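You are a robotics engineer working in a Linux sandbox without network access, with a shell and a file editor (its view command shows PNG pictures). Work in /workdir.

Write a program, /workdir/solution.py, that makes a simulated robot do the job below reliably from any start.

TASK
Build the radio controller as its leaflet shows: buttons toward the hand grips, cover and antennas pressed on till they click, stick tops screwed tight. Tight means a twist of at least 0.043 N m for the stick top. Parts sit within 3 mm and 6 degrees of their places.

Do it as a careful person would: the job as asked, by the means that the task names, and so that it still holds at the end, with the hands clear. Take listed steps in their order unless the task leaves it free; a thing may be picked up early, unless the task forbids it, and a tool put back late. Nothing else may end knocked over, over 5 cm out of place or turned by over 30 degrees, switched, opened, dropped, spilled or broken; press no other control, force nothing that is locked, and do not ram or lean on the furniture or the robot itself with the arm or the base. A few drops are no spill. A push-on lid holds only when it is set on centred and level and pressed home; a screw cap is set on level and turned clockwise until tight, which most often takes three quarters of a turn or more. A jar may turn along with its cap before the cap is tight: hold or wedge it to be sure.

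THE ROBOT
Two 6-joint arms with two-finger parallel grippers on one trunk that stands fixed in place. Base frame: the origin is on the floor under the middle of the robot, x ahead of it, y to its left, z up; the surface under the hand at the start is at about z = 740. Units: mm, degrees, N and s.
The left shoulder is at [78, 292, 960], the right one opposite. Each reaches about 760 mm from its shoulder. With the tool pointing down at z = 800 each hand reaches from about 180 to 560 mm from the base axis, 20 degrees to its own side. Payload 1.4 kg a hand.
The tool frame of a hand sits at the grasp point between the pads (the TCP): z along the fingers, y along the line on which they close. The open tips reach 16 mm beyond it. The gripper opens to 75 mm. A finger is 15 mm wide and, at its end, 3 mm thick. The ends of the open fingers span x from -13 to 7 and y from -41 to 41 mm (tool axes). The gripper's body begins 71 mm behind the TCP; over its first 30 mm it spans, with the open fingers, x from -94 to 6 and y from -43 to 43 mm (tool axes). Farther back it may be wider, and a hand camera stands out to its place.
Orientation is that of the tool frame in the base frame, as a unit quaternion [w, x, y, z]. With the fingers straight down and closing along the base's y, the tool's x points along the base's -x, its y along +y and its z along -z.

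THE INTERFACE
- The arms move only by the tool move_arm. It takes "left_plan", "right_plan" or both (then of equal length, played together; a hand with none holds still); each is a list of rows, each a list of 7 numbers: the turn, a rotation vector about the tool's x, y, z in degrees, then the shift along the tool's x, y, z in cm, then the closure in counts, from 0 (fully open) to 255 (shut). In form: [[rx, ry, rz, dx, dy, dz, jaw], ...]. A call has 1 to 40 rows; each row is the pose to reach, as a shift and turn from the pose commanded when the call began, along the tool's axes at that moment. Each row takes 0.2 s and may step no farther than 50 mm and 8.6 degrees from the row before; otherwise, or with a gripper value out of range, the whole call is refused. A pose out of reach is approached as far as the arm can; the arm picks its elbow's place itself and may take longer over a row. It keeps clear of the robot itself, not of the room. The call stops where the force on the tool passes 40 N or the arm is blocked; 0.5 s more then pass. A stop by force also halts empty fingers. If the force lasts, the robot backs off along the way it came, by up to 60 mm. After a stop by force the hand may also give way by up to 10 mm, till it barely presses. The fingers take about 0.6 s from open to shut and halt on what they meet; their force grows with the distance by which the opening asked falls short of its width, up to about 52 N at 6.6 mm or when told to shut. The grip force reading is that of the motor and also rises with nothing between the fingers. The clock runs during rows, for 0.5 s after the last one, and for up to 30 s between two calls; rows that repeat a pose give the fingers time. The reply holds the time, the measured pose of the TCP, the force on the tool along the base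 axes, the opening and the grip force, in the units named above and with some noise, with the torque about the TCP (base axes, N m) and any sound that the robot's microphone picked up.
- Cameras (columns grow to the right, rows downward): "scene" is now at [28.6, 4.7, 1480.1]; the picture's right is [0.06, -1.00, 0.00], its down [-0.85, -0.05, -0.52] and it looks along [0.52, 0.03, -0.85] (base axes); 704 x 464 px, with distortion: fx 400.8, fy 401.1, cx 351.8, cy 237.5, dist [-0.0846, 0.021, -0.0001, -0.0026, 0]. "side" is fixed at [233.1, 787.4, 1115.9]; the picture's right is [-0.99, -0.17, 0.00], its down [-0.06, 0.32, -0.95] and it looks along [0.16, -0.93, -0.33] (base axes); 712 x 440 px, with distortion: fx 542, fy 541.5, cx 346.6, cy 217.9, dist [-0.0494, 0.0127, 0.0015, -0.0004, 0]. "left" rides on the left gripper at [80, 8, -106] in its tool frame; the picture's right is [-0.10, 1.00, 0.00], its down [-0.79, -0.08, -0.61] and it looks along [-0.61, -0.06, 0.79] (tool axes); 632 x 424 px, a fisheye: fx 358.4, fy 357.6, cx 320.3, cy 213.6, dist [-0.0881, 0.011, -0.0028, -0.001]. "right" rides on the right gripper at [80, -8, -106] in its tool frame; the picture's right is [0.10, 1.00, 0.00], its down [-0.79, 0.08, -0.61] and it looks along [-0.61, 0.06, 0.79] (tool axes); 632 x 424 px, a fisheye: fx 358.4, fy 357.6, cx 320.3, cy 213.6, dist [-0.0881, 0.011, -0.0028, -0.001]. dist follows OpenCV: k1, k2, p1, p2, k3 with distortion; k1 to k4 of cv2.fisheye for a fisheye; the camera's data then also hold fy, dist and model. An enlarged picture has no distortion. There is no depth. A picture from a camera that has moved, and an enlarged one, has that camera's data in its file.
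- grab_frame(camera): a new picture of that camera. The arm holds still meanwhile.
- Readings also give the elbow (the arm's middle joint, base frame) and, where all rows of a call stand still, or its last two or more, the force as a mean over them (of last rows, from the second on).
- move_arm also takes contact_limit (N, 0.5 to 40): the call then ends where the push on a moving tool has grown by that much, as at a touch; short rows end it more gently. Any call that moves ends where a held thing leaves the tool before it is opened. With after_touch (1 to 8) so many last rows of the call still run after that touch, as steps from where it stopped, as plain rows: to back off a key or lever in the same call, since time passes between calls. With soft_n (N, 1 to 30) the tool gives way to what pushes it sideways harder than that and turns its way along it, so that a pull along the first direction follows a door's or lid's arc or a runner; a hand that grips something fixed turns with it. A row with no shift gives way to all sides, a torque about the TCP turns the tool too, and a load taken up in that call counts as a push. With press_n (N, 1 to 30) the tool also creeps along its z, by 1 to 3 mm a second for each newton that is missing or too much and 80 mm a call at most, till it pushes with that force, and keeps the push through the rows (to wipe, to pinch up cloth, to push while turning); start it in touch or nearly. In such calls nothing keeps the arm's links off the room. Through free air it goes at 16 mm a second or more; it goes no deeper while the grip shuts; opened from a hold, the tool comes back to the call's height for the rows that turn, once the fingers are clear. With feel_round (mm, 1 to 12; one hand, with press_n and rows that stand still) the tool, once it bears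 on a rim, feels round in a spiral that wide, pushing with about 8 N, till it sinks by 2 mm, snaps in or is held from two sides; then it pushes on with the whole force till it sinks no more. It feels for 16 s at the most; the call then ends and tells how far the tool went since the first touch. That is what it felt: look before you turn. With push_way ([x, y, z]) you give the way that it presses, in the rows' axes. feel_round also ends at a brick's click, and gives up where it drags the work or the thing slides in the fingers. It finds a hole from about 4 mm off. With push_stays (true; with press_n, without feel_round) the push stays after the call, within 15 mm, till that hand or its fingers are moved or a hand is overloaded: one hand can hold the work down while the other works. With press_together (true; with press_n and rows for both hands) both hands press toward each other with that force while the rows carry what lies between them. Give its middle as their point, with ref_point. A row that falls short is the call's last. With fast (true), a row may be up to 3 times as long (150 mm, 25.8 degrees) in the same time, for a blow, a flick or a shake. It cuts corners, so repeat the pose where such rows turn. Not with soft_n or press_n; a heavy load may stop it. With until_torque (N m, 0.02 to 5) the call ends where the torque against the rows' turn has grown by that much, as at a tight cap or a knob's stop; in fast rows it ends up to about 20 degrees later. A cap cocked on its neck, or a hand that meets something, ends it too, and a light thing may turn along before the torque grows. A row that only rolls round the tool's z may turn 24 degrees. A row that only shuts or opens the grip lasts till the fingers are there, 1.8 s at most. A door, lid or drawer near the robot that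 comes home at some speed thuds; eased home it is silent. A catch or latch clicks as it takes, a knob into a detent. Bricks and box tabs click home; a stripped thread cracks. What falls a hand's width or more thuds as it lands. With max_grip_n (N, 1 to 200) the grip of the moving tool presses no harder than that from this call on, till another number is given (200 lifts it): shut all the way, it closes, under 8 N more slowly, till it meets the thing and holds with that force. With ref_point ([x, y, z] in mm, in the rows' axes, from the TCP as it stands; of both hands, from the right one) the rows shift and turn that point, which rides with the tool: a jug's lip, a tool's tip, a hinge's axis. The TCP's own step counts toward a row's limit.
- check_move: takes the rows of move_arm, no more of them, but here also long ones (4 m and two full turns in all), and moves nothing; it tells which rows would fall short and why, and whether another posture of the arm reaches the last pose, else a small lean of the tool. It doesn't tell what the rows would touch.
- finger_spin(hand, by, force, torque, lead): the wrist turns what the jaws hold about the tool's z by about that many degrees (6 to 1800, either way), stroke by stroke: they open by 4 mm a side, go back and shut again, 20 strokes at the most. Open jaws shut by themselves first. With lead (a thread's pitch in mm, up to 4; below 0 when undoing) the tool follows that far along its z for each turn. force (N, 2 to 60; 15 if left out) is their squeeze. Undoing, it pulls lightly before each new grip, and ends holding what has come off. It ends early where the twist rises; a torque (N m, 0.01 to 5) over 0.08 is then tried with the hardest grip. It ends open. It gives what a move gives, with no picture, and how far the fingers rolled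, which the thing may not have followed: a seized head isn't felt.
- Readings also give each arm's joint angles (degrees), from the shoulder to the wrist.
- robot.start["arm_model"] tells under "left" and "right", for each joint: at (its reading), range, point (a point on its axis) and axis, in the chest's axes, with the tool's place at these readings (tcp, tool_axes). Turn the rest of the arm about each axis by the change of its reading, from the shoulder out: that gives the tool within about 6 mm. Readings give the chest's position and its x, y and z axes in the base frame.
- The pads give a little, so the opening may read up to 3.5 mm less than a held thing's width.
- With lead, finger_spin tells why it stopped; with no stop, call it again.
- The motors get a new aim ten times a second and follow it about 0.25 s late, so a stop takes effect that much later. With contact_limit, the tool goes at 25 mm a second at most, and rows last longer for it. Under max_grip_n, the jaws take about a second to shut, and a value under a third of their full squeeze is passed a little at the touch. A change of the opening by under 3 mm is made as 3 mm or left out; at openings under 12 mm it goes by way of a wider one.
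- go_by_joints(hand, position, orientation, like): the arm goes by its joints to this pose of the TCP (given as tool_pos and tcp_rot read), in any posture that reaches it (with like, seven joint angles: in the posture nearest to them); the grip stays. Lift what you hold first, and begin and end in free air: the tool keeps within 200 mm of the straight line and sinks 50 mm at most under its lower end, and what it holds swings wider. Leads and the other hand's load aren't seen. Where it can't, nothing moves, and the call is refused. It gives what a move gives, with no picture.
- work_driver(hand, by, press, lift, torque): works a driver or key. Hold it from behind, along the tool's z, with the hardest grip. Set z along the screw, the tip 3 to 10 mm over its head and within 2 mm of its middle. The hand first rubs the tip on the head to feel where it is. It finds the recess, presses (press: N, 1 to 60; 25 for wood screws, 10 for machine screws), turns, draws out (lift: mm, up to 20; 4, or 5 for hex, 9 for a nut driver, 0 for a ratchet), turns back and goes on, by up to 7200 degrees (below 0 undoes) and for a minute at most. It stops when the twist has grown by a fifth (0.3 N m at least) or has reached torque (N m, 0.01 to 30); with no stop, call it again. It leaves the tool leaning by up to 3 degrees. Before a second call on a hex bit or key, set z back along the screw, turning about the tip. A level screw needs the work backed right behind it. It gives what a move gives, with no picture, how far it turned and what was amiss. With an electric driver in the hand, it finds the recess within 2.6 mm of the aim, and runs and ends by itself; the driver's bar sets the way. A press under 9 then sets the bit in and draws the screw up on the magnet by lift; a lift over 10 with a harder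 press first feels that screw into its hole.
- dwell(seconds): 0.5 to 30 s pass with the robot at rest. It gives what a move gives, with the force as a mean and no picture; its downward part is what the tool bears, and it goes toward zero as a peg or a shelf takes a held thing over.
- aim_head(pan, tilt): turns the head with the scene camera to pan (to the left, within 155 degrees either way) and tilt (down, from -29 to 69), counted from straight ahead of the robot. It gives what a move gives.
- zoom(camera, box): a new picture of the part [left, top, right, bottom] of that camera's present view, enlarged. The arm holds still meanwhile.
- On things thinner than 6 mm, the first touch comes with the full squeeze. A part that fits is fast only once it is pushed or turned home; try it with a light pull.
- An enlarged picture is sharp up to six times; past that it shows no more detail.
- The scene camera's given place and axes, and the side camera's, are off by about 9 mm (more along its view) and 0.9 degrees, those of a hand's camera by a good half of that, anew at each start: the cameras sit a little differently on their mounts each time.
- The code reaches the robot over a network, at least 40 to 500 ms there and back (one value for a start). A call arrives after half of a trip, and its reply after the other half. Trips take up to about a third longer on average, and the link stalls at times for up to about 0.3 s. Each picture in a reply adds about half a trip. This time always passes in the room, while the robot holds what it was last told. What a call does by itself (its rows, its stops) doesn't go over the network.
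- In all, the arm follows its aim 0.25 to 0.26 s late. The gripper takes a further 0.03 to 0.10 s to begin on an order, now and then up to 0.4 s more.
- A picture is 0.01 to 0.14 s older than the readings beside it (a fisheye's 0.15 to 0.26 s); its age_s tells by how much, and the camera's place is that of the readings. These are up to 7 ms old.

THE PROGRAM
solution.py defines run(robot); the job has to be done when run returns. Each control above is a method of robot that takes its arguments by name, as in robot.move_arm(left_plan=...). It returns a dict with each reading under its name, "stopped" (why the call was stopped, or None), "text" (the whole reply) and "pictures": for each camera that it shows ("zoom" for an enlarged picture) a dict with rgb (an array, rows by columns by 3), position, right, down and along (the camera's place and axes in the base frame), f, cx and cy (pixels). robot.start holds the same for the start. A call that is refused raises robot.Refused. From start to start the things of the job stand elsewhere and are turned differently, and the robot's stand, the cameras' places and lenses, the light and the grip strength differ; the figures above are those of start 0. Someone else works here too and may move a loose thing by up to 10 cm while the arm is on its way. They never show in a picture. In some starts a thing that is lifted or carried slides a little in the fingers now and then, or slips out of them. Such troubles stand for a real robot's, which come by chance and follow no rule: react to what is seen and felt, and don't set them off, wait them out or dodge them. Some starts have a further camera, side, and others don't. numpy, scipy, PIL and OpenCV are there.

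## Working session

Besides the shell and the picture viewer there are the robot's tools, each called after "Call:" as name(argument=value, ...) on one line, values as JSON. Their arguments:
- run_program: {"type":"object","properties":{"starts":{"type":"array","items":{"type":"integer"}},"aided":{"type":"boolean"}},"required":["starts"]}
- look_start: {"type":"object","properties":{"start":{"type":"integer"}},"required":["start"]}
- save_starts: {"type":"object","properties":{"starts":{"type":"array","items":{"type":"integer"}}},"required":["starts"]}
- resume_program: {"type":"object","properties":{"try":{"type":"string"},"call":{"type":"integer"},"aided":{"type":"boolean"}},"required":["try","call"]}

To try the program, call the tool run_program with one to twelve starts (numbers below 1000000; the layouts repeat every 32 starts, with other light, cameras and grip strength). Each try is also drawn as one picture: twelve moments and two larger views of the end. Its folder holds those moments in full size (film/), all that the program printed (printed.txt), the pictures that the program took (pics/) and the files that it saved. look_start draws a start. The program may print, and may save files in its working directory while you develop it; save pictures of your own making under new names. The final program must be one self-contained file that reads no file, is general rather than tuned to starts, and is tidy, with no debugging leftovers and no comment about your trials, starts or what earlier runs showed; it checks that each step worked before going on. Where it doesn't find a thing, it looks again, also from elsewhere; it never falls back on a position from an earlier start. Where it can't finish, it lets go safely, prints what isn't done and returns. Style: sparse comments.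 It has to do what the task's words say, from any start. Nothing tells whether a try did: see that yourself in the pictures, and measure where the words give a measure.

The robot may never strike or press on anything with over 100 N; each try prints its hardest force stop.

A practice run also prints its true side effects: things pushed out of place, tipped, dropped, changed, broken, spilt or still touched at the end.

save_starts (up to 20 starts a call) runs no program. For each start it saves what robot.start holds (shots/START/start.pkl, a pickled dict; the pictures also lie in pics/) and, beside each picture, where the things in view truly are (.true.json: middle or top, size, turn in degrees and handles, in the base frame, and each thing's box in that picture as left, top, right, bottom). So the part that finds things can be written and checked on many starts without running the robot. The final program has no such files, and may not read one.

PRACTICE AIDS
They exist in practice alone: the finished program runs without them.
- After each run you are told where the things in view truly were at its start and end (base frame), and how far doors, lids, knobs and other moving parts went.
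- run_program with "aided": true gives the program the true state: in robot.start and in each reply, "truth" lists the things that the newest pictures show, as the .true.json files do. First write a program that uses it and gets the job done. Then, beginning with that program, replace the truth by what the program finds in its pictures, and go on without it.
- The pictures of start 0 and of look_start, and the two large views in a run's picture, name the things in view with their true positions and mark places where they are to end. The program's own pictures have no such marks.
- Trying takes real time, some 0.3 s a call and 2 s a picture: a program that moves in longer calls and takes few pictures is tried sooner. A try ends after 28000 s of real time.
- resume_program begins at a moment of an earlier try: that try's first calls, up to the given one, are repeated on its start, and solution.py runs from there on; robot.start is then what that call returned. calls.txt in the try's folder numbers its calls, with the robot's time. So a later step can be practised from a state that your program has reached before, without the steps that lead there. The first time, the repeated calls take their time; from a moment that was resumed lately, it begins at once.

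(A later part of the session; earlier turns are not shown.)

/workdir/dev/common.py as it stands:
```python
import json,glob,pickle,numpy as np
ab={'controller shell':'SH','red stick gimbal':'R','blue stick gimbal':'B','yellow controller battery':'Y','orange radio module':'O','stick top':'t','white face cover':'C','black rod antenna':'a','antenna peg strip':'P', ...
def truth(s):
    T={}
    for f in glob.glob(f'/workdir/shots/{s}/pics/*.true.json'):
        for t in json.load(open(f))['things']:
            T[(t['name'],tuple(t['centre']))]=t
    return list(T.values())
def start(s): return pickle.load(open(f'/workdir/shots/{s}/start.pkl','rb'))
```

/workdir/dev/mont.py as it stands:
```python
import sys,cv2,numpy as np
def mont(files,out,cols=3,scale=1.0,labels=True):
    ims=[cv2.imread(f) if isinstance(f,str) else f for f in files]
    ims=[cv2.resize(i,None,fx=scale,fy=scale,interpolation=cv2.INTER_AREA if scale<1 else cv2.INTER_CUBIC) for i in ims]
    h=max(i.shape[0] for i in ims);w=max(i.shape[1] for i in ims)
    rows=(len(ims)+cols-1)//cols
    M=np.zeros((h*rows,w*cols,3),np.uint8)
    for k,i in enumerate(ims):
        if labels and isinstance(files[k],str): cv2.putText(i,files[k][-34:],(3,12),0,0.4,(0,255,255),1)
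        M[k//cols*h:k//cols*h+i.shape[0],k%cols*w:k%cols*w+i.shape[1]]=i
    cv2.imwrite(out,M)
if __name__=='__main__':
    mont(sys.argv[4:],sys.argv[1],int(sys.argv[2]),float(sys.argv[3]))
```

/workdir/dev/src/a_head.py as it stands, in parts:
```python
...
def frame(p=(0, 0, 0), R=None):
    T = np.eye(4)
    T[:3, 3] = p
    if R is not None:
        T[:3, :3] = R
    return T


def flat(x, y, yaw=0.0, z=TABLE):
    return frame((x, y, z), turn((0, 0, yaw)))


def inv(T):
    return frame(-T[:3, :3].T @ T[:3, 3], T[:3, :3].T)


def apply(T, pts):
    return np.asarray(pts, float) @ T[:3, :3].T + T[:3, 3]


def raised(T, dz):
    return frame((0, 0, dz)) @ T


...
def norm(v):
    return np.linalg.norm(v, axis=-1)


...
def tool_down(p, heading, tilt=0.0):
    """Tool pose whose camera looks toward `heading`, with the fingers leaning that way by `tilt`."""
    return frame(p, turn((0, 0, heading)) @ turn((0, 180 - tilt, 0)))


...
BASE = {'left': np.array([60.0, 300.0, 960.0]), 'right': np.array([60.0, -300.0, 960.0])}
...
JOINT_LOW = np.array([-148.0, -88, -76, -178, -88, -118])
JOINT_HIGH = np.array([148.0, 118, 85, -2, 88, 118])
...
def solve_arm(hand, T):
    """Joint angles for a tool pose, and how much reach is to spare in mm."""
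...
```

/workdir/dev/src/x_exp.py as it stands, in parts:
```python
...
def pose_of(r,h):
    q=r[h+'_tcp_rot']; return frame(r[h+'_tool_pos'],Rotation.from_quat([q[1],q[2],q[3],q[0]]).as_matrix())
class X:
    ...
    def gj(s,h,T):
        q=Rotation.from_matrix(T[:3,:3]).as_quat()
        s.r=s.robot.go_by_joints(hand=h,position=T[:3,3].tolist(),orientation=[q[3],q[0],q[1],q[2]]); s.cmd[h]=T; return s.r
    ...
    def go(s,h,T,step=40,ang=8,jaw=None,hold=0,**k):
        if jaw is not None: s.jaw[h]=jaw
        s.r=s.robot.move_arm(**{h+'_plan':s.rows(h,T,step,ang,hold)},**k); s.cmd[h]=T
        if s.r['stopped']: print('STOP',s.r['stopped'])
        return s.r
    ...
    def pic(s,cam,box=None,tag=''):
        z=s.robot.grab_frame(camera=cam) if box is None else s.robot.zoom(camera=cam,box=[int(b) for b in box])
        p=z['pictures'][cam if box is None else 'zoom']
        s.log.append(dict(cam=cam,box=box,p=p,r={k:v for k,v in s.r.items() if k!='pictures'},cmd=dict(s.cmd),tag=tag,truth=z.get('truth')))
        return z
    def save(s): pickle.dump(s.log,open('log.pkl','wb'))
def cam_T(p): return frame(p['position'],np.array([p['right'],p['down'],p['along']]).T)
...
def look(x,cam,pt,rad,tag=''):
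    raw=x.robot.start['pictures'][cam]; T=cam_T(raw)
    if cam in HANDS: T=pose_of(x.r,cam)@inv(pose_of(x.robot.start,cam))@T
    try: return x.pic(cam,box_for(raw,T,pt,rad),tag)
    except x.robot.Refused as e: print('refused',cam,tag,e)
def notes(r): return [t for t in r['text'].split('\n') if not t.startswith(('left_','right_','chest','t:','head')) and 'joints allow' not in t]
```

View /workdir/view/m0.png

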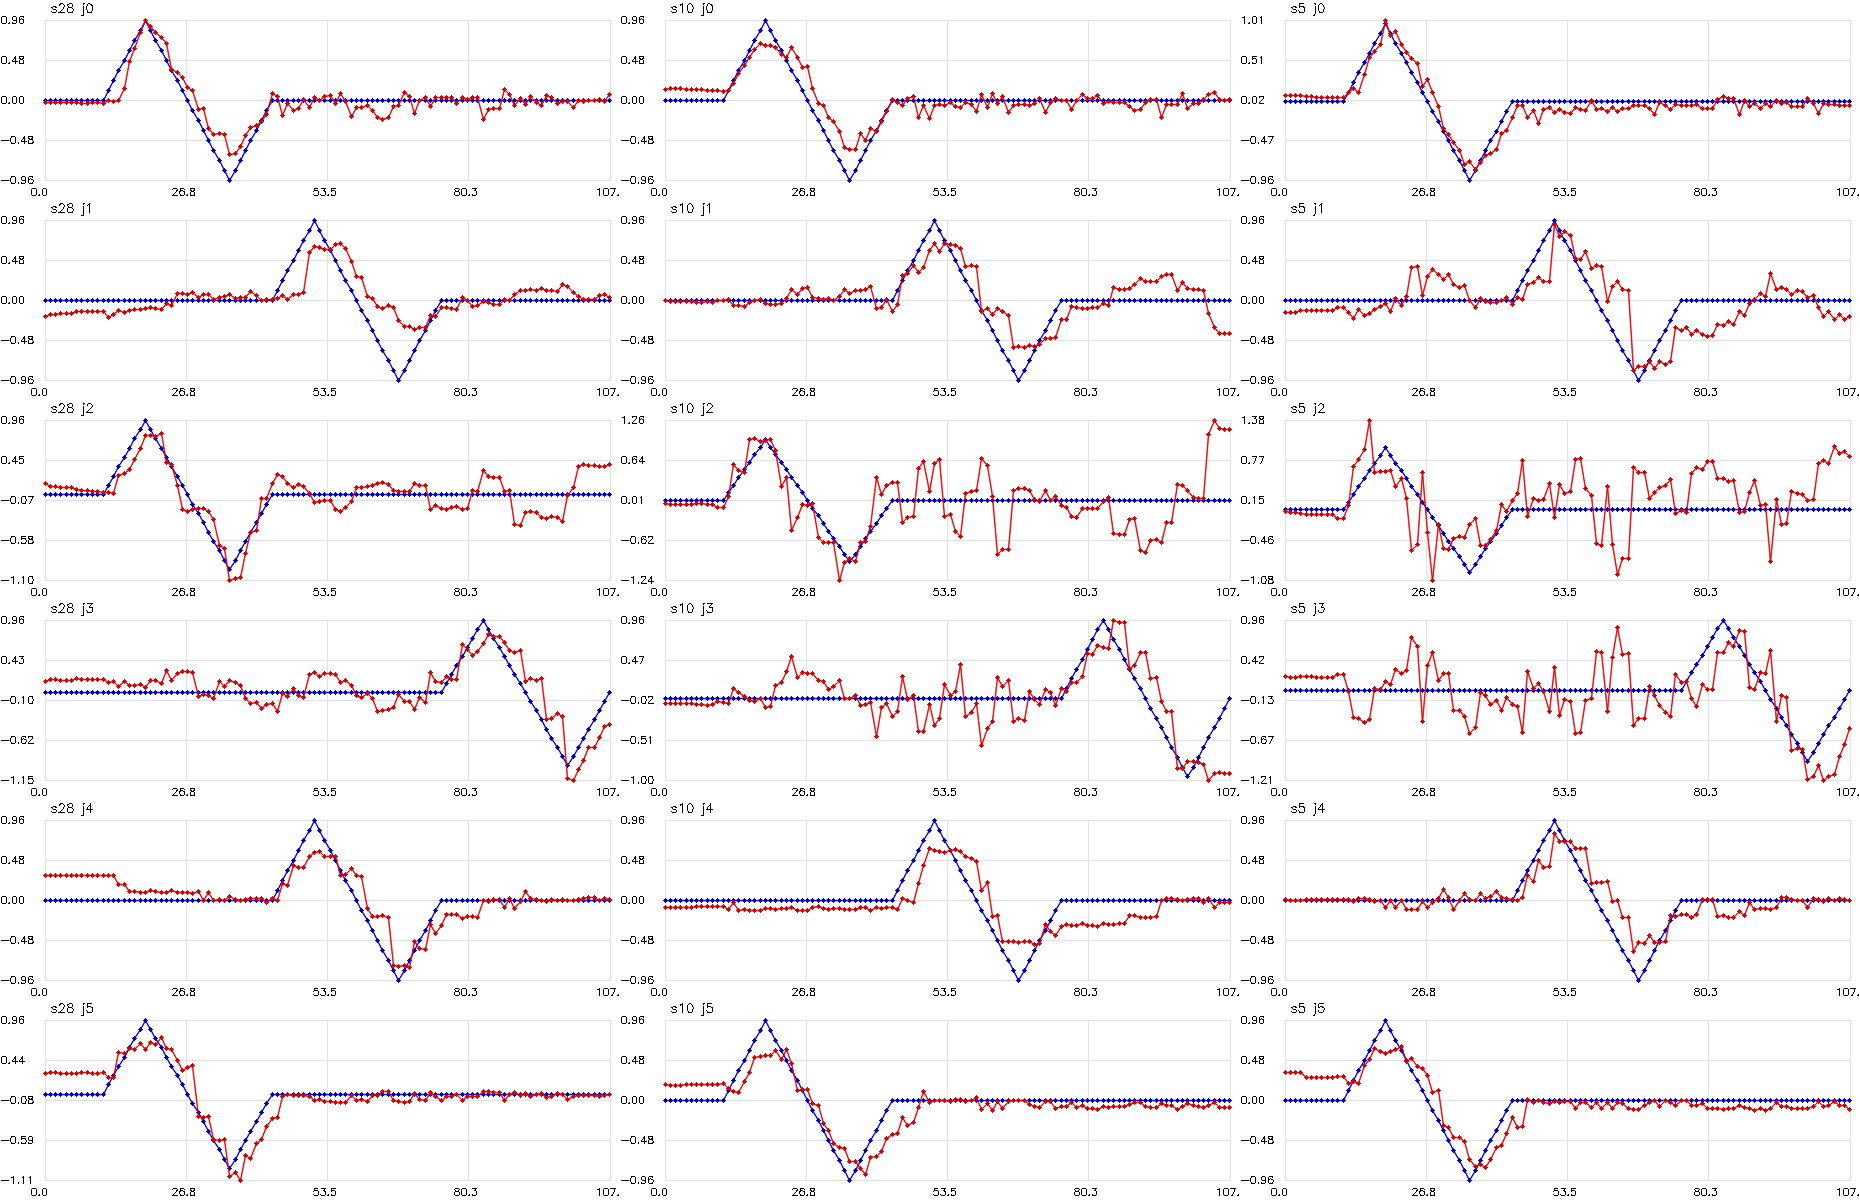

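```bash
cd /workdir/dev; cat > e3.py <<'E'
def run(robot):
    x=X(robot); sh=np.array(x.T['controller shell'][0]['centre'])
    if abs(sh[0]-444)<2: return noise(x,sh)
    if abs(sh[0]-408)<2: return grip(x)
    h='right'
    x.gj('left',tool_down((280,330,980),0)); x.gj(h,tool_down((300,-330,1000),0))
    for n,rad in (('controller shell',95),('white face cover',80),('red stick gimbal',40),('blue stick gimbal',40),('yellow controller battery',40),('orange radio module',40),('stick top',40),('antenna peg strip',80),('radio controller leaflet',260)):
        for cam in ('scene','side'): look(x,cam,np.array(x.T[n][0]['centre'])+[0,0,35*(n[0]=='a')],rad,n)
    for n,rad,dz in (('controller shell',95,110),('red stick gimbal',38,70),('blue stick gimbal',38,70),('white face cover',80,90),('orange radio module',32,60),('stick top',20,60),('antenna peg strip',70,140),('yellow controller battery',34,60)):
        c=np.array(x.T[n][0]['centre']); d=c-BASE[h]; hd=np.degrees(np.arctan2(d[1],d[0]))
        for dh,tl in ((0,5),(65,0),(-65,0),(40,25),(-40,25)):
            T=tool_down(c,hd+dh,tl)@frame(np.array([0.6,0,-0.8])*(dz+tl*1.5))
            a,sp=solve_arm(h,T)
            if sp<10 or (a>JOINT_HIGH-3).any() or (a<JOINT_LOW+3).any() or apply(T,(100,0,-120))[0]<170: continue
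            if T[2,3]<870 and min(norm(T[:2,3]-t['centre'][:2]) for t in x.T['black rod antenna'])<90: continue
            try:
                if x.cmd[h][2,3]<900: x.gj(h,raised(x.cmd[h],905-x.cmd[h][2,3]))
                x.gj(h,raised(T,max(0,905-T[2,3]))); x.gj(h,T)
            except robot.Refused as e: print(n,e); continue
            look(x,h,c+[0,0,35*(n[0]=='a')],rad*1.1+8,n)
    x.save()
def grip(x):
    x.gj('right',tool_down((280,-300,1000),0)); h='left'
    for hd in (0,90):
        x.gj(h,tool_down((260,330,980),hd))
        for jaw in (0,255):
            x.go(h,x.cmd[h],jaw=jaw); print(x.r['left_finger_gap'])
            look(x,'side',(260,330,1080),150,'all'); look(x,'side',(260,330,1010),55,'fingers')
    for jaw in (0,64,128,191,220,255):
        x.go(h,x.cmd[h],jaw=jaw); print(jaw,x.r['left_finger_gap'],x.r['left_grip_force']); x.pic(h,[190,130,450,390],'self')
    x.save()
def noise(x,sh):
    h='left'; x.gj('right',tool_down((280,-310,980),0))
    d=sh-BASE[h]; hd=np.degrees(np.arctan2(d[1],d[0]))
    T0=tool_down(sh+[0,0,100],hd); x.gj(h,T0)
    P=lambda:np.array(x.r[h+'_tool_pos'])
    for st in (0.04,0.1,0.25,0.45,0.9,2,5):
        x.gj(h,T0); Q=[P()]
        for i in range(10): x.go(h,raised(x.cmd[h],-st)); Q.append(P())
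        Q=np.array(Q); print('step',st,np.diff(Q,axis=0).std(0),Q[-1]-Q[0])
    for name,k,st in (('slow',dict(step=1),5),('hold',dict(hold=3),5),('cl',dict(contact_limit=10),5),('press',dict(press_n=3,hold=0),0),('press8',dict(press_n=8,hold=0),0)):
        x.gj(h,T0); Q=[P()]
        for i in range(8):
            x.go(h,raised(x.cmd[h],-st),**k); Q.append(P())
            if Q[-1][2]<805: break
        Q=np.array(Q); print(name,np.diff(Q,axis=0).std(0),np.round(Q-Q[0],1).tolist(),notes(x.r))
E
cat src/a_head.py src/x_exp.py e3.py > ../solution.py
```

```text
(no output)
```

Call:
run_program(starts=[0,10,23,31], aided=true)

```text
start 0: the program ran to its end; ended at 24 s after 27 calls; force stops 0; side effects: none; picture: runs/007_start0/film.png
truly, at the start (base frame, mm): controller shell middle [408.0, 98.0, 752.0], turned -43.0 degrees; red stick gimbal middle [551.0, 103.0, 762.0], turned -38.0 degrees; blue stick gimbal middle [468.0, 183.0, 762.0], turned -127.0 degrees; yellow controller battery middle [575.0, -44.0, 750.0], turned -7.0 degrees; orange radio module middle [612.0, -120.0, 753.0], turned 82.0 degrees; stick top middle [521.0, -103.0, 749.0], turned 122.0 degrees; stick top middle [280.0, 57.0, 749.0], turned -152.0 degrees; white face cover middle [401.0, -92.0, 747.0], turned -47.0 degrees; black rod antenna middle [613.0, 14.0, 790.0], turned -36.0 degrees; black rod antenna middle [657.0, -18.0, 790.0], turned -36.0 degrees; radio controller leaflet middle [599.0, 308.0, 873.0], turned -52.0 degrees; brass thumb nut middle [232.0, 458.0, 746.0], turned -45.0 degrees; brass thumb nut middle [278.0, 504.0, 746.0], turned -45.0 degrees; antenna peg strip middle [635.0, -2.0, 748.0], turned -36.0 degrees
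truly, at the end (base frame, mm): controller shell middle [408.0, 98.0, 752.0], turned -43.0 degrees; red stick gimbal middle [551.0, 103.0, 762.0], turned -38.0 degrees; blue stick gimbal middle [468.0, 183.0, 762.0], turned -127.0 degrees; yellow controller battery middle [575.0, -44.0, 750.0], turned -7.0 degrees; orange radio module middle [612.0, -120.0, 753.0], turned 82.0 degrees; stick top middle [521.0, -103.0, 749.0], turned 122.0 degrees; stick top middle [280.0, 57.0, 749.0], turned -152.0 degrees; white face cover middle [401.0, -92.0, 747.0], turned -47.0 degrees; black rod antenna middle [613.0, 14.0, 790.0], turned -36.0 degrees; black rod antenna middle [657.0, -18.0, 790.0], turned -36.0 degrees; brass thumb nut middle [232.0, 458.0, 746.0], turned -45.0 degrees; brass thumb nut middle [278.0, 504.0, 746.0], turned -45.0 degrees; red dust cap middle [331.0, 557.0, 747.0], turned -45.0 degrees; orange cell grid middle [151.0, 554.0, 744.0], turned -45.0 degrees; radio controller leaflet middle [599.0, 308.0, 873.0], turned -52.0 degrees; blue contact board middle [228.0, 631.0, 744.0], turned -45.0 degrees
75.0
0.0
75.0
0.0
0 74.6 0.1
64 56.6 0.0
128 37.6 0.0
191 18.5 0.0
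220 10.5 0.0
255 0.0 40.2

start 10: the program ran to its end; ended at 109 s after 124 calls; force stops 0; side effects: none; picture: runs/007_start10/film.png
truly, at the start (base frame, mm): controller shell middle [444.0, 68.0, 752.0], turned -39.0 degrees; red stick gimbal middle [324.0, 154.0, 762.0], turned 124.0 degrees; blue stick gimbal middle [381.0, 215.0, 762.0], turned 34.0 degrees; yellow controller battery middle [556.0, -25.0, 750.0], turned 34.0 degrees; orange radio module middle [498.0, -170.0, 753.0], turned -57.0 degrees; stick top middle [520.0, 143.0, 749.0], turned -168.0 degrees; stick top middle [393.0, -123.0, 749.0], turned 54.0 degrees; white face cover middle [271.0, 61.0, 747.0], turned -37.0 degrees; black rod antenna middle [630.0, 31.0, 790.0], turned -45.0 degrees; black rod antenna middle [668.0, -7.0, 790.0], turned -45.0 degrees; radio controller leaflet middle [618.0, 305.0, 873.0], turned -32.0 degrees; brass thumb nut middle [232.0, 458.0, 746.0], turned -45.0 degrees; antenna peg strip middle [649.0, 12.0, 748.0], turned -45.0 degrees; brass thumb nut middle [278.0, 504.0, 746.0], turned -45.0 degrees
truly, at the end (base frame, mm): controller shell middle [444.0, 68.0, 752.0], turned -39.0 degrees; red stick gimbal middle [324.0, 154.0, 762.0], turned 124.0 degrees; blue stick gimbal middle [381.0, 215.0, 762.0], turned 34.0 degrees; yellow controller battery middle [556.0, -25.0, 750.0], turned 34.0 degrees; orange radio module middle [498.0, -170.0, 753.0], turned -57.0 degrees; stick top middle [520.0, 143.0, 749.0], turned -168.0 degrees; stick top middle [393.0, -123.0, 749.0], turned 54.0 degrees; white face cover middle [271.0, 61.0, 747.0], turned -37.0 degrees; black rod antenna middle [630.0, 31.0, 790.0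], turned -45.0 degrees; black rod antenna middle [668.0, -7.0, 790.0], turned -45.0 degrees; antenna peg strip middle [649.0, 12.0, 748.0], turned -45.0 degrees; radio controller leaflet middle [618.0, 305.0, 873.0], turned -32.0 degrees; brass thumb nut middle [232.0, 458.0, 746.0], turned -45.0 degrees
step 0.04 [0.05 0.05 0.05] [ 0.3 -0.3  0.3]
step 0.1 [0.23 0.52 0.42] [-0.1 -0.5 -0.9]
step 0.25 [0.38 0.41 0.42] [-0.5  0.4 -1.4]
step 0.45 [0.58 0.54 0.77] [ 0.3  0.1 -2.8]
step 0.9 [0.48 0.28 0.85] [-0.5 -0.5 -7.6]
step 2 [0.96 0.75 1.43] [  0.4  -0.8 -14.9]
step 5 [1.16 0.46 1.22] [  1.1  -1.4 -42.8]
slow [0.56 0.6  1.21] [[0.0, 0.0, 0.0], [0.8, 0.2, -1.1], [0.5, -0.1, -5.3], [1.3, 0.3, -9.8], [0.4, 0.6, -14.4], [0.9, 0.2, -19.2], [1.1, 0.0, -22.9], [1.8, 0.8, -27.2], [1.9, -0.5, -32.6]] []
hold [0.53 0.86 1.88] [[0.0, 0.0, 0.0], [0.6, -2.2, -0.1], [0.6, -1.2, -4.4], [0.2, -1.3, -9.4], [0.3, -1.8, -13.0], [1.4, -2.1, -16.0], [1.7, -2.6, -20.2], [1.0, -2.2, -25.8], [1.5, -2.7, -32.7]] []
cl [1.1  1.09 1.71] [[0.0, 0.0, 0.0], [1.8, -0.5, -0.3], [1.0, 0.8, -5.1], [0.6, -0.5, -9.2], [0.9, 0.4, -13.6], [2.7, -1.8, -15.5], [2.5, -1.5, -19.9], [1.4, -1.0, -26.1], [2.8, -1.3, -29.7]] []
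press [0.33 0.47 1.01] [[0.0, 0.0, 0.0], [0.4, -0.5, 0.4], [0.7, -1.1, 0.9], [0.8, -0.3, -0.8], [0.8, -0.2, -1.8], [1.1, 0.0, -2.5], [1.3, -0.6, -3.6], [0.8, -0.8, -6.2], [1.5, -0.5, -6.1]] []
press8 [0.47 0.82 1.14] [[0.0, 0.0, 0.0], [0.4, -1.2, -0.6], [0.6, -0.5, -2.5], [1.0, -1.7, -5.0], [0.5, -0.6, -8.7], [1.6, -1.1, -10.2], [1.2, -0.6, -14.6], [1.2, -1.3, -17.0], [1.5, -1.5, -18.8]] []

start 23: the program ran to its end; ended at 110 s after 109 calls; force stops 1, the hardest at 40 N; side effects: none; picture: runs/007_start23/film.png
truly, at the start (base frame, mm): controller shell middle [425.0, -209.0, 752.0], turned -74.0 degrees; red stick gimbal middle [393.0, -67.0, 762.0], turned 117.0 degrees; blue stick gimbal middle [331.0, 6.0, 762.0], turned 17.0 degrees; yellow controller battery middle [427.0, -501.0, 750.0], turned -64.0 degrees; orange radio module middle [257.0, -319.0, 753.0], turned 117.0 degrees; stick top middle [324.0, -443.0, 749.0], turned -57.0 degrees; stick top middle [271.0, -378.0, 749.0], turned 72.0 degrees; white face cover middle [278.0, -196.0, 747.0], turned -101.0 degrees; black rod antenna middle [385.0, -367.0, 790.0], turned -82.0 degrees; black rod antenna middle [393.0, -421.0, 790.0], turned -82.0 degrees; antenna peg strip middle [389.0, -394.0, 748.0], turned -82.0 degrees; brass thumb nut middle [538.0, 210.0, 746.0], turned -90.0 degrees; radio controller leaflet middle [691.0, -247.0, 873.0], turned -104.0 degrees
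truly, at the end (base frame, mm): controller shell middle [454.0, -231.0, 752.0], turned -75.0 degrees; red stick gimbal middle [393.0, -67.0, 762.0], turned 117.0 degrees; blue stick gimbal middle [331.0, 6.0, 762.0], turned 17.0 degrees; yellow controller battery middle [427.0, -501.0, 750.0], turned -64.0 degrees; orange radio module middle [257.0, -319.0, 753.0], turned 117.0 degrees; stick top middle [324.0, -443.0, 749.0], turned -57.0 degrees; stick top middle [271.0, -378.0, 749.0], turned 72.0 degrees; white face cover middle [278.0, -196.0, 747.0], turned -101.0 degrees; black rod antenna middle [385.0, -367.0, 790.0], turned -82.0 degrees; black rod antenna middle [393.0, -421.0, 790.0], turned -82.0 degrees; antenna peg strip middle [389.0, -394.0, 748.0], turned -82.0 degrees; orange cell grid middle [548.0, 335.0, 744.0], turned -90.0 degrees; brass thumb nut middle [538.0, 210.0, 746.0], turned -90.0 degrees; radio controller leaflet middle [691.0, -247.0, 873.0], turned -104.0 degrees; brass thumb nut middle [603.0, 210.0, 746.0], turned -90.0 degrees; pack case middle [598.0, 485.0, 793.0], turned -90.0 degrees
white face cover it found no way there; nothing moved

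start 31: the program ran to its end; ended at 79 s after 99 calls; force stops 0; side effects: none; picture: runs/007_start31/film.png
truly, at the start (base frame, mm): controller shell middle [471.0, -177.0, 752.0], turned 98.0 degrees; red stick gimbal middle [300.0, -49.0, 762.0], turned 8.0 degrees; blue stick gimbal middle [447.0, 36.0, 762.0], turned -70.0 degrees; yellow controller battery middle [295.0, -336.0, 750.0], turned -42.0 degrees; orange radio module middle [235.0, -236.0, 753.0], turned 105.0 degrees; stick top middle [238.0, -57.0, 749.0], turned 84.0 degrees; stick top middle [427.0, -455.0, 749.0], turned 142.0 degrees; white face cover middle [324.0, -209.0, 747.0], turned 91.0 degrees; black rod antenna middle [444.0, -326.0, 790.0], turned -121.0 degrees; black rod antenna middle [417.0, -372.0, 790.0], turned -121.0 degrees; antenna peg strip middle [430.0, -349.0, 748.0], turned -121.0 degrees; radio controller leaflet middle [688.0, -89.0, 873.0], turned -94.0 degrees; brass thumb nut middle [538.0, 260.0, 746.0], turned -90.0 degrees
truly, at the end (base frame, mm): controller shell middle [471.0, -177.0, 752.0], turned 98.0 degrees; red stick gimbal middle [300.0, -49.0, 762.0], turned 8.0 degrees; blue stick gimbal middle [447.0, 36.0, 762.0], turned -70.0 degrees; yellow controller battery middle [295.0, -336.0, 750.0], turned -42.0 degrees; orange radio module middle [235.0, -236.0, 753.0], turned 105.0 degrees; stick top middle [238.0, -57.0, 749.0], turned 84.0 degrees; stick top middle [427.0, -455.0, 749.0], turned 142.0 degrees; white face cover middle [324.0, -209.0, 747.0], turned 91.0 degrees; black rod antenna middle [444.0, -326.0, 790.0], turned -121.0 degrees; black rod antenna middle [417.0, -372.0, 790.0], turned -121.0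 degrees; antenna peg strip middle [430.0, -349.0, 748.0], turned -121.0 degrees; brass thumb nut middle [538.0, 260.0, 746.0], turned -90.0 degrees; orange cell grid middle [548.0, 385.0, 744.0], turned -90.0 degrees; brass thumb nut middle [603.0, 260.0, 746.0], turned -90.0 degrees; radio controller leaflet middle [688.0, -89.0, 873.0], turned -94.0 degrees; pack case middle [598.0, 535.0, 793.0], turned -90.0 degrees
blue stick gimbal it found no way there; nothing moved
blue stick gimbal it found no way there; nothing moved
stick top it found no way there; nothing moved
```

```bash
cd /workdir/dev; python3 - <<'E'
exec(open('src/a_head.py').read()); exec(open('src/x_exp.py').read())
from mont import mont
L=pickle.load(open('../runs/007_start0/log.pkl','rb'))
ims=[]
for l in L:
    p=l['p']; im=(255*(p['rgb'][...,::-1]/255.)**0.55).astype(np.uint8).copy()
    if l['cam']=='side':
        T=inv(cam_T(p))@pose_of(l['r'],'left')
        def pr(P): c=apply(T,P); return tuple(int(v) for v in c[:2]/c[2]*p['f']+[p['cx'],p['cy']])
        ax=0 if abs(T[0,0])>0.5 else 1
        st=20 if l['tag']=='all' else 10
        for a in range(-120,121,st):
            for z in range(-260,21,st):
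                P=[0,0,z];P[ax]=a; cv2.circle(im,pr(P),3 if a==0 and z==0 else 1,(0,0,255) if a%100==0 or z%100==0 else (0,255,255),-1)
    ims.append(im)
mont([ims[i] for i in (0,1,4,5,6,7)],'../view/m0.png',2,1.25)
mont([ims[i] for i in (8,10,12,13)],'../view/m1.png',4,0.75)
E
```

```text
(no output)
```

View /workdir/view/m0.png

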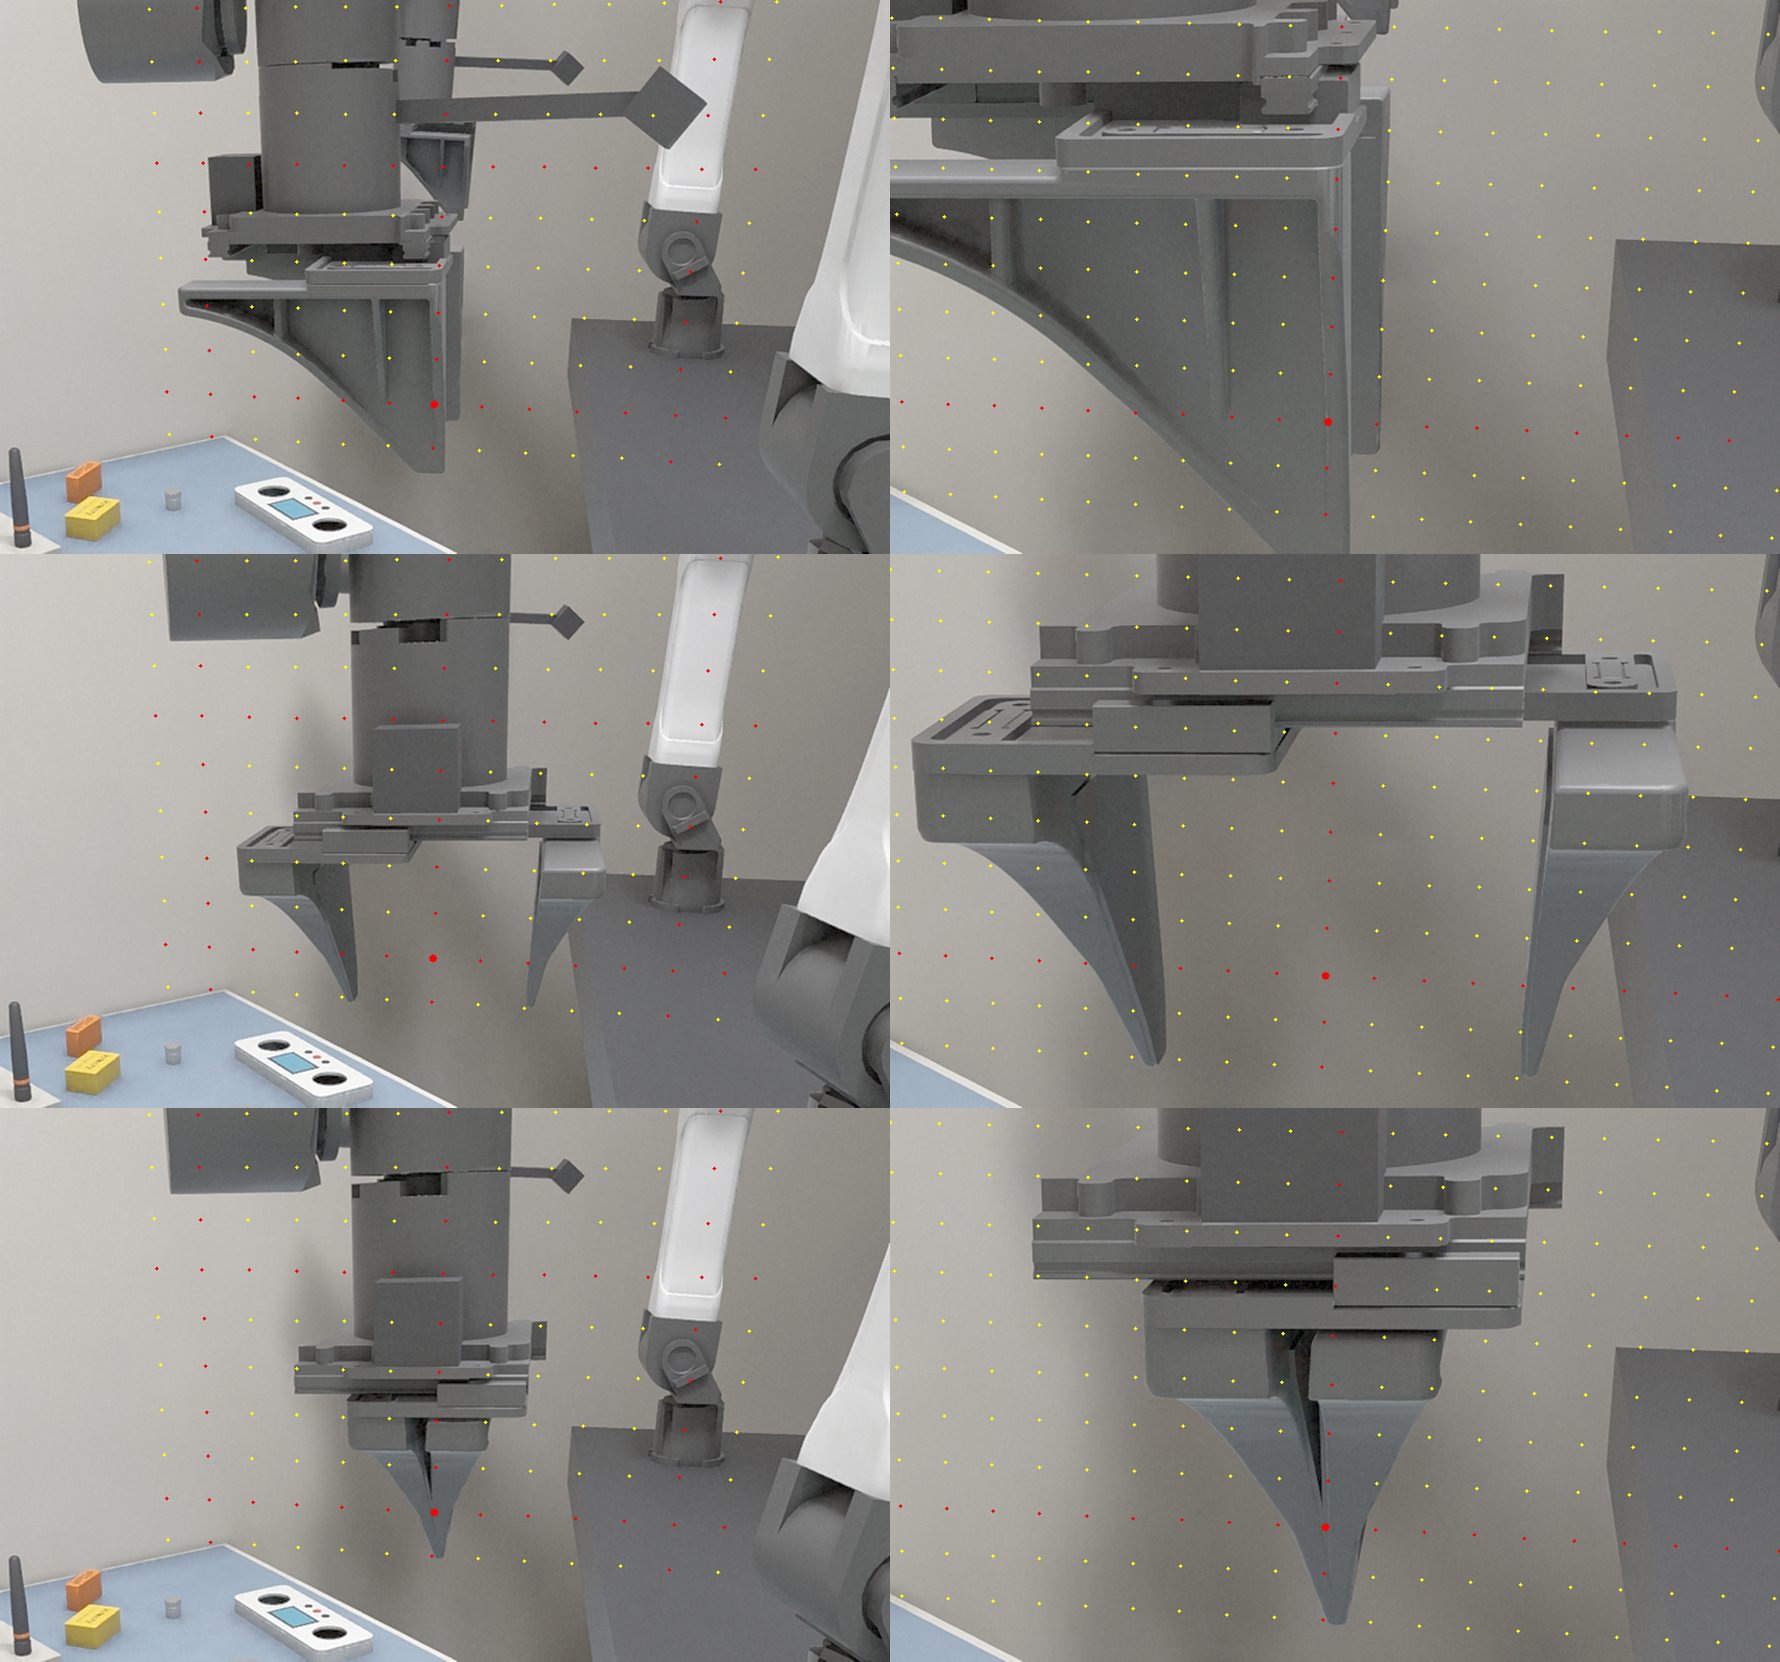

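View /workdir/view/m1.png

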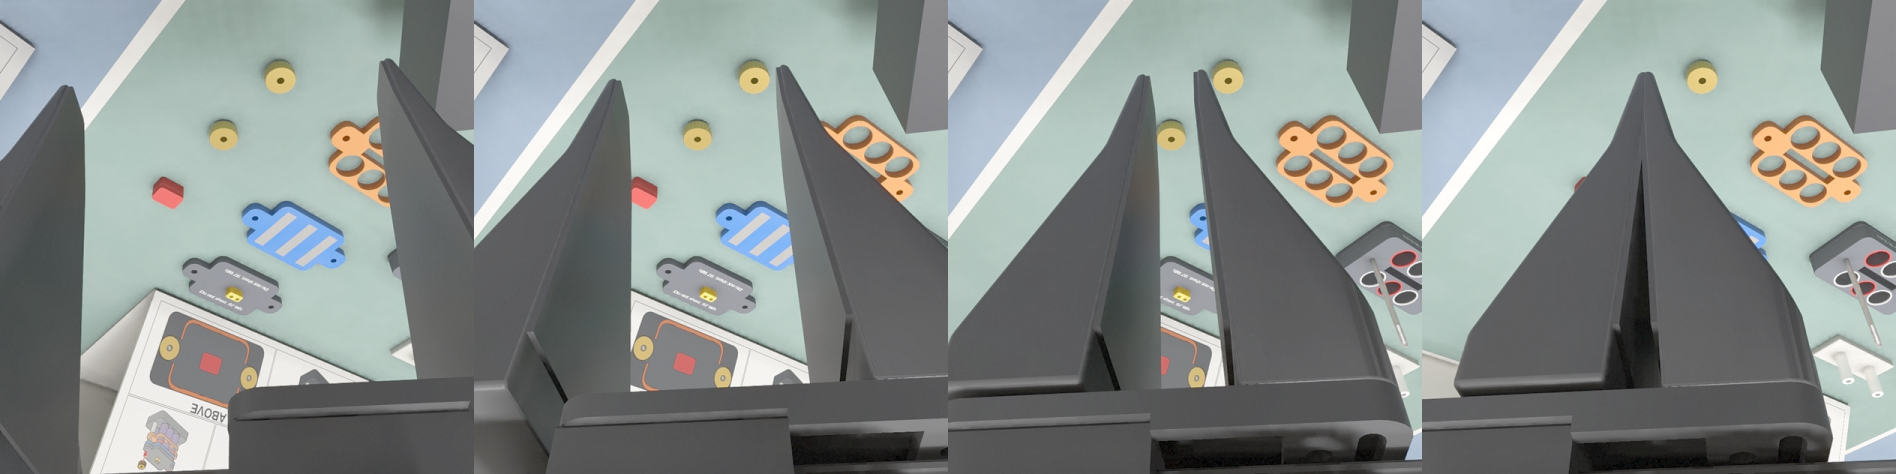

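```bash
cd /workdir/dev; python3 - <<'E'
exec(open('src/a_head.py').read()); exec(open('src/x_exp.py').read())
from mont import mont
from common import truth
L=pickle.load(open('../runs/007_start31/log.pkl','rb'))
print([(i,l['cam'][:2],l['tag'][:6]) for i,l in enumerate(L)])
tr={}
for t in truth(31): tr.setdefault(t['name'],t)
def rect(l,z,W,H,s=5):
    t=tr[l['tag']]; p=l['p']; T=inv(cam_T(p))@flat(*t['centre'][:2],t['yaw'])
    X,Y=np.meshgrid(np.arange(-W*s,W*s)/s,-np.arange(-H*s,H*s)/s); c=apply(T,np.dstack([X,Y,X*0+z]))
    im=cv2.remap(p['rgb'][...,::-1].copy(),(c[...,0]/c[...,2]*p['f']+p['cx']).astype('f4'),(c[...,1]/c[...,2]*p['f']+p['cy']).astype('f4'),1)
    for x in range(-W//10*10,W,10):
        for y in range(-H//10*10,H,10): cv2.circle(im,((x+W)*s,(H-y)*s),2 if x%50==0 and y%50==0 else 1,(0,255,255),-1)
    return im
mont([rect(L[0],14,95,75),rect(L[2],14,95,75)],'../view/m0.png',2)
sel=[l for l in L if l['cam']=='right']
pick=lambda n,k:[l['p']['rgb'][...,::-1].copy() for l in sel if l['tag'].startswith(n)][k]
mont([pick('red',0),pick('red',-1),pick('stick',0),pick('ante',-1),pick('oran',-1),pick('yell',-1),pick('whit',-1),L[14]['p']['rgb'][...,::-1].copy()],'../view/m1.png',4,0.72)
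E
```

```text
[(0, 'sc', 'contro'), (1, 'si', 'contro'), (2, 'sc', 'white '), (3, 'si', 'white '), (4, 'sc', 'red st'), (5, 'si', 'red st'), (6, 'sc', 'blue s'), (7, 'si', 'blue s'), (8, 'sc', 'yellow'), (9, 'si', 'yellow'), (10, 'sc', 'orange'), (11, 'si', 'orange'), (12, 'sc', 'stick '), (13, 'si', 'stick '), (14, 'sc', 'antenn'), (15, 'si', 'antenn'), (16, 'sc', 'radio '), (17, 'si', 'radio '), (18, 'ri', 'contro'), (19, 'ri', 'contro'), (20, 'ri', 'contro'), (21, 'ri', 'red st'), (22, 'ri', 'red st'), (23, 'ri', 'red st'), (24, 'ri', 'blue s'), (25, 'ri', 'blue s'), (26, 'ri', 'blue s'), (27, 'ri', 'white '), (28, 'ri', 'white '), (29, 'ri', 'white '), (30, 'ri', 'orange'), (31, 'ri', 'stick '), (32, 'ri', 'antenn'), (33, 'ri', 'antenn'), (34, 'ri', 'antenn'), (35, 'ri', 'yellow'), (36, 'ri', 'yellow')]
```

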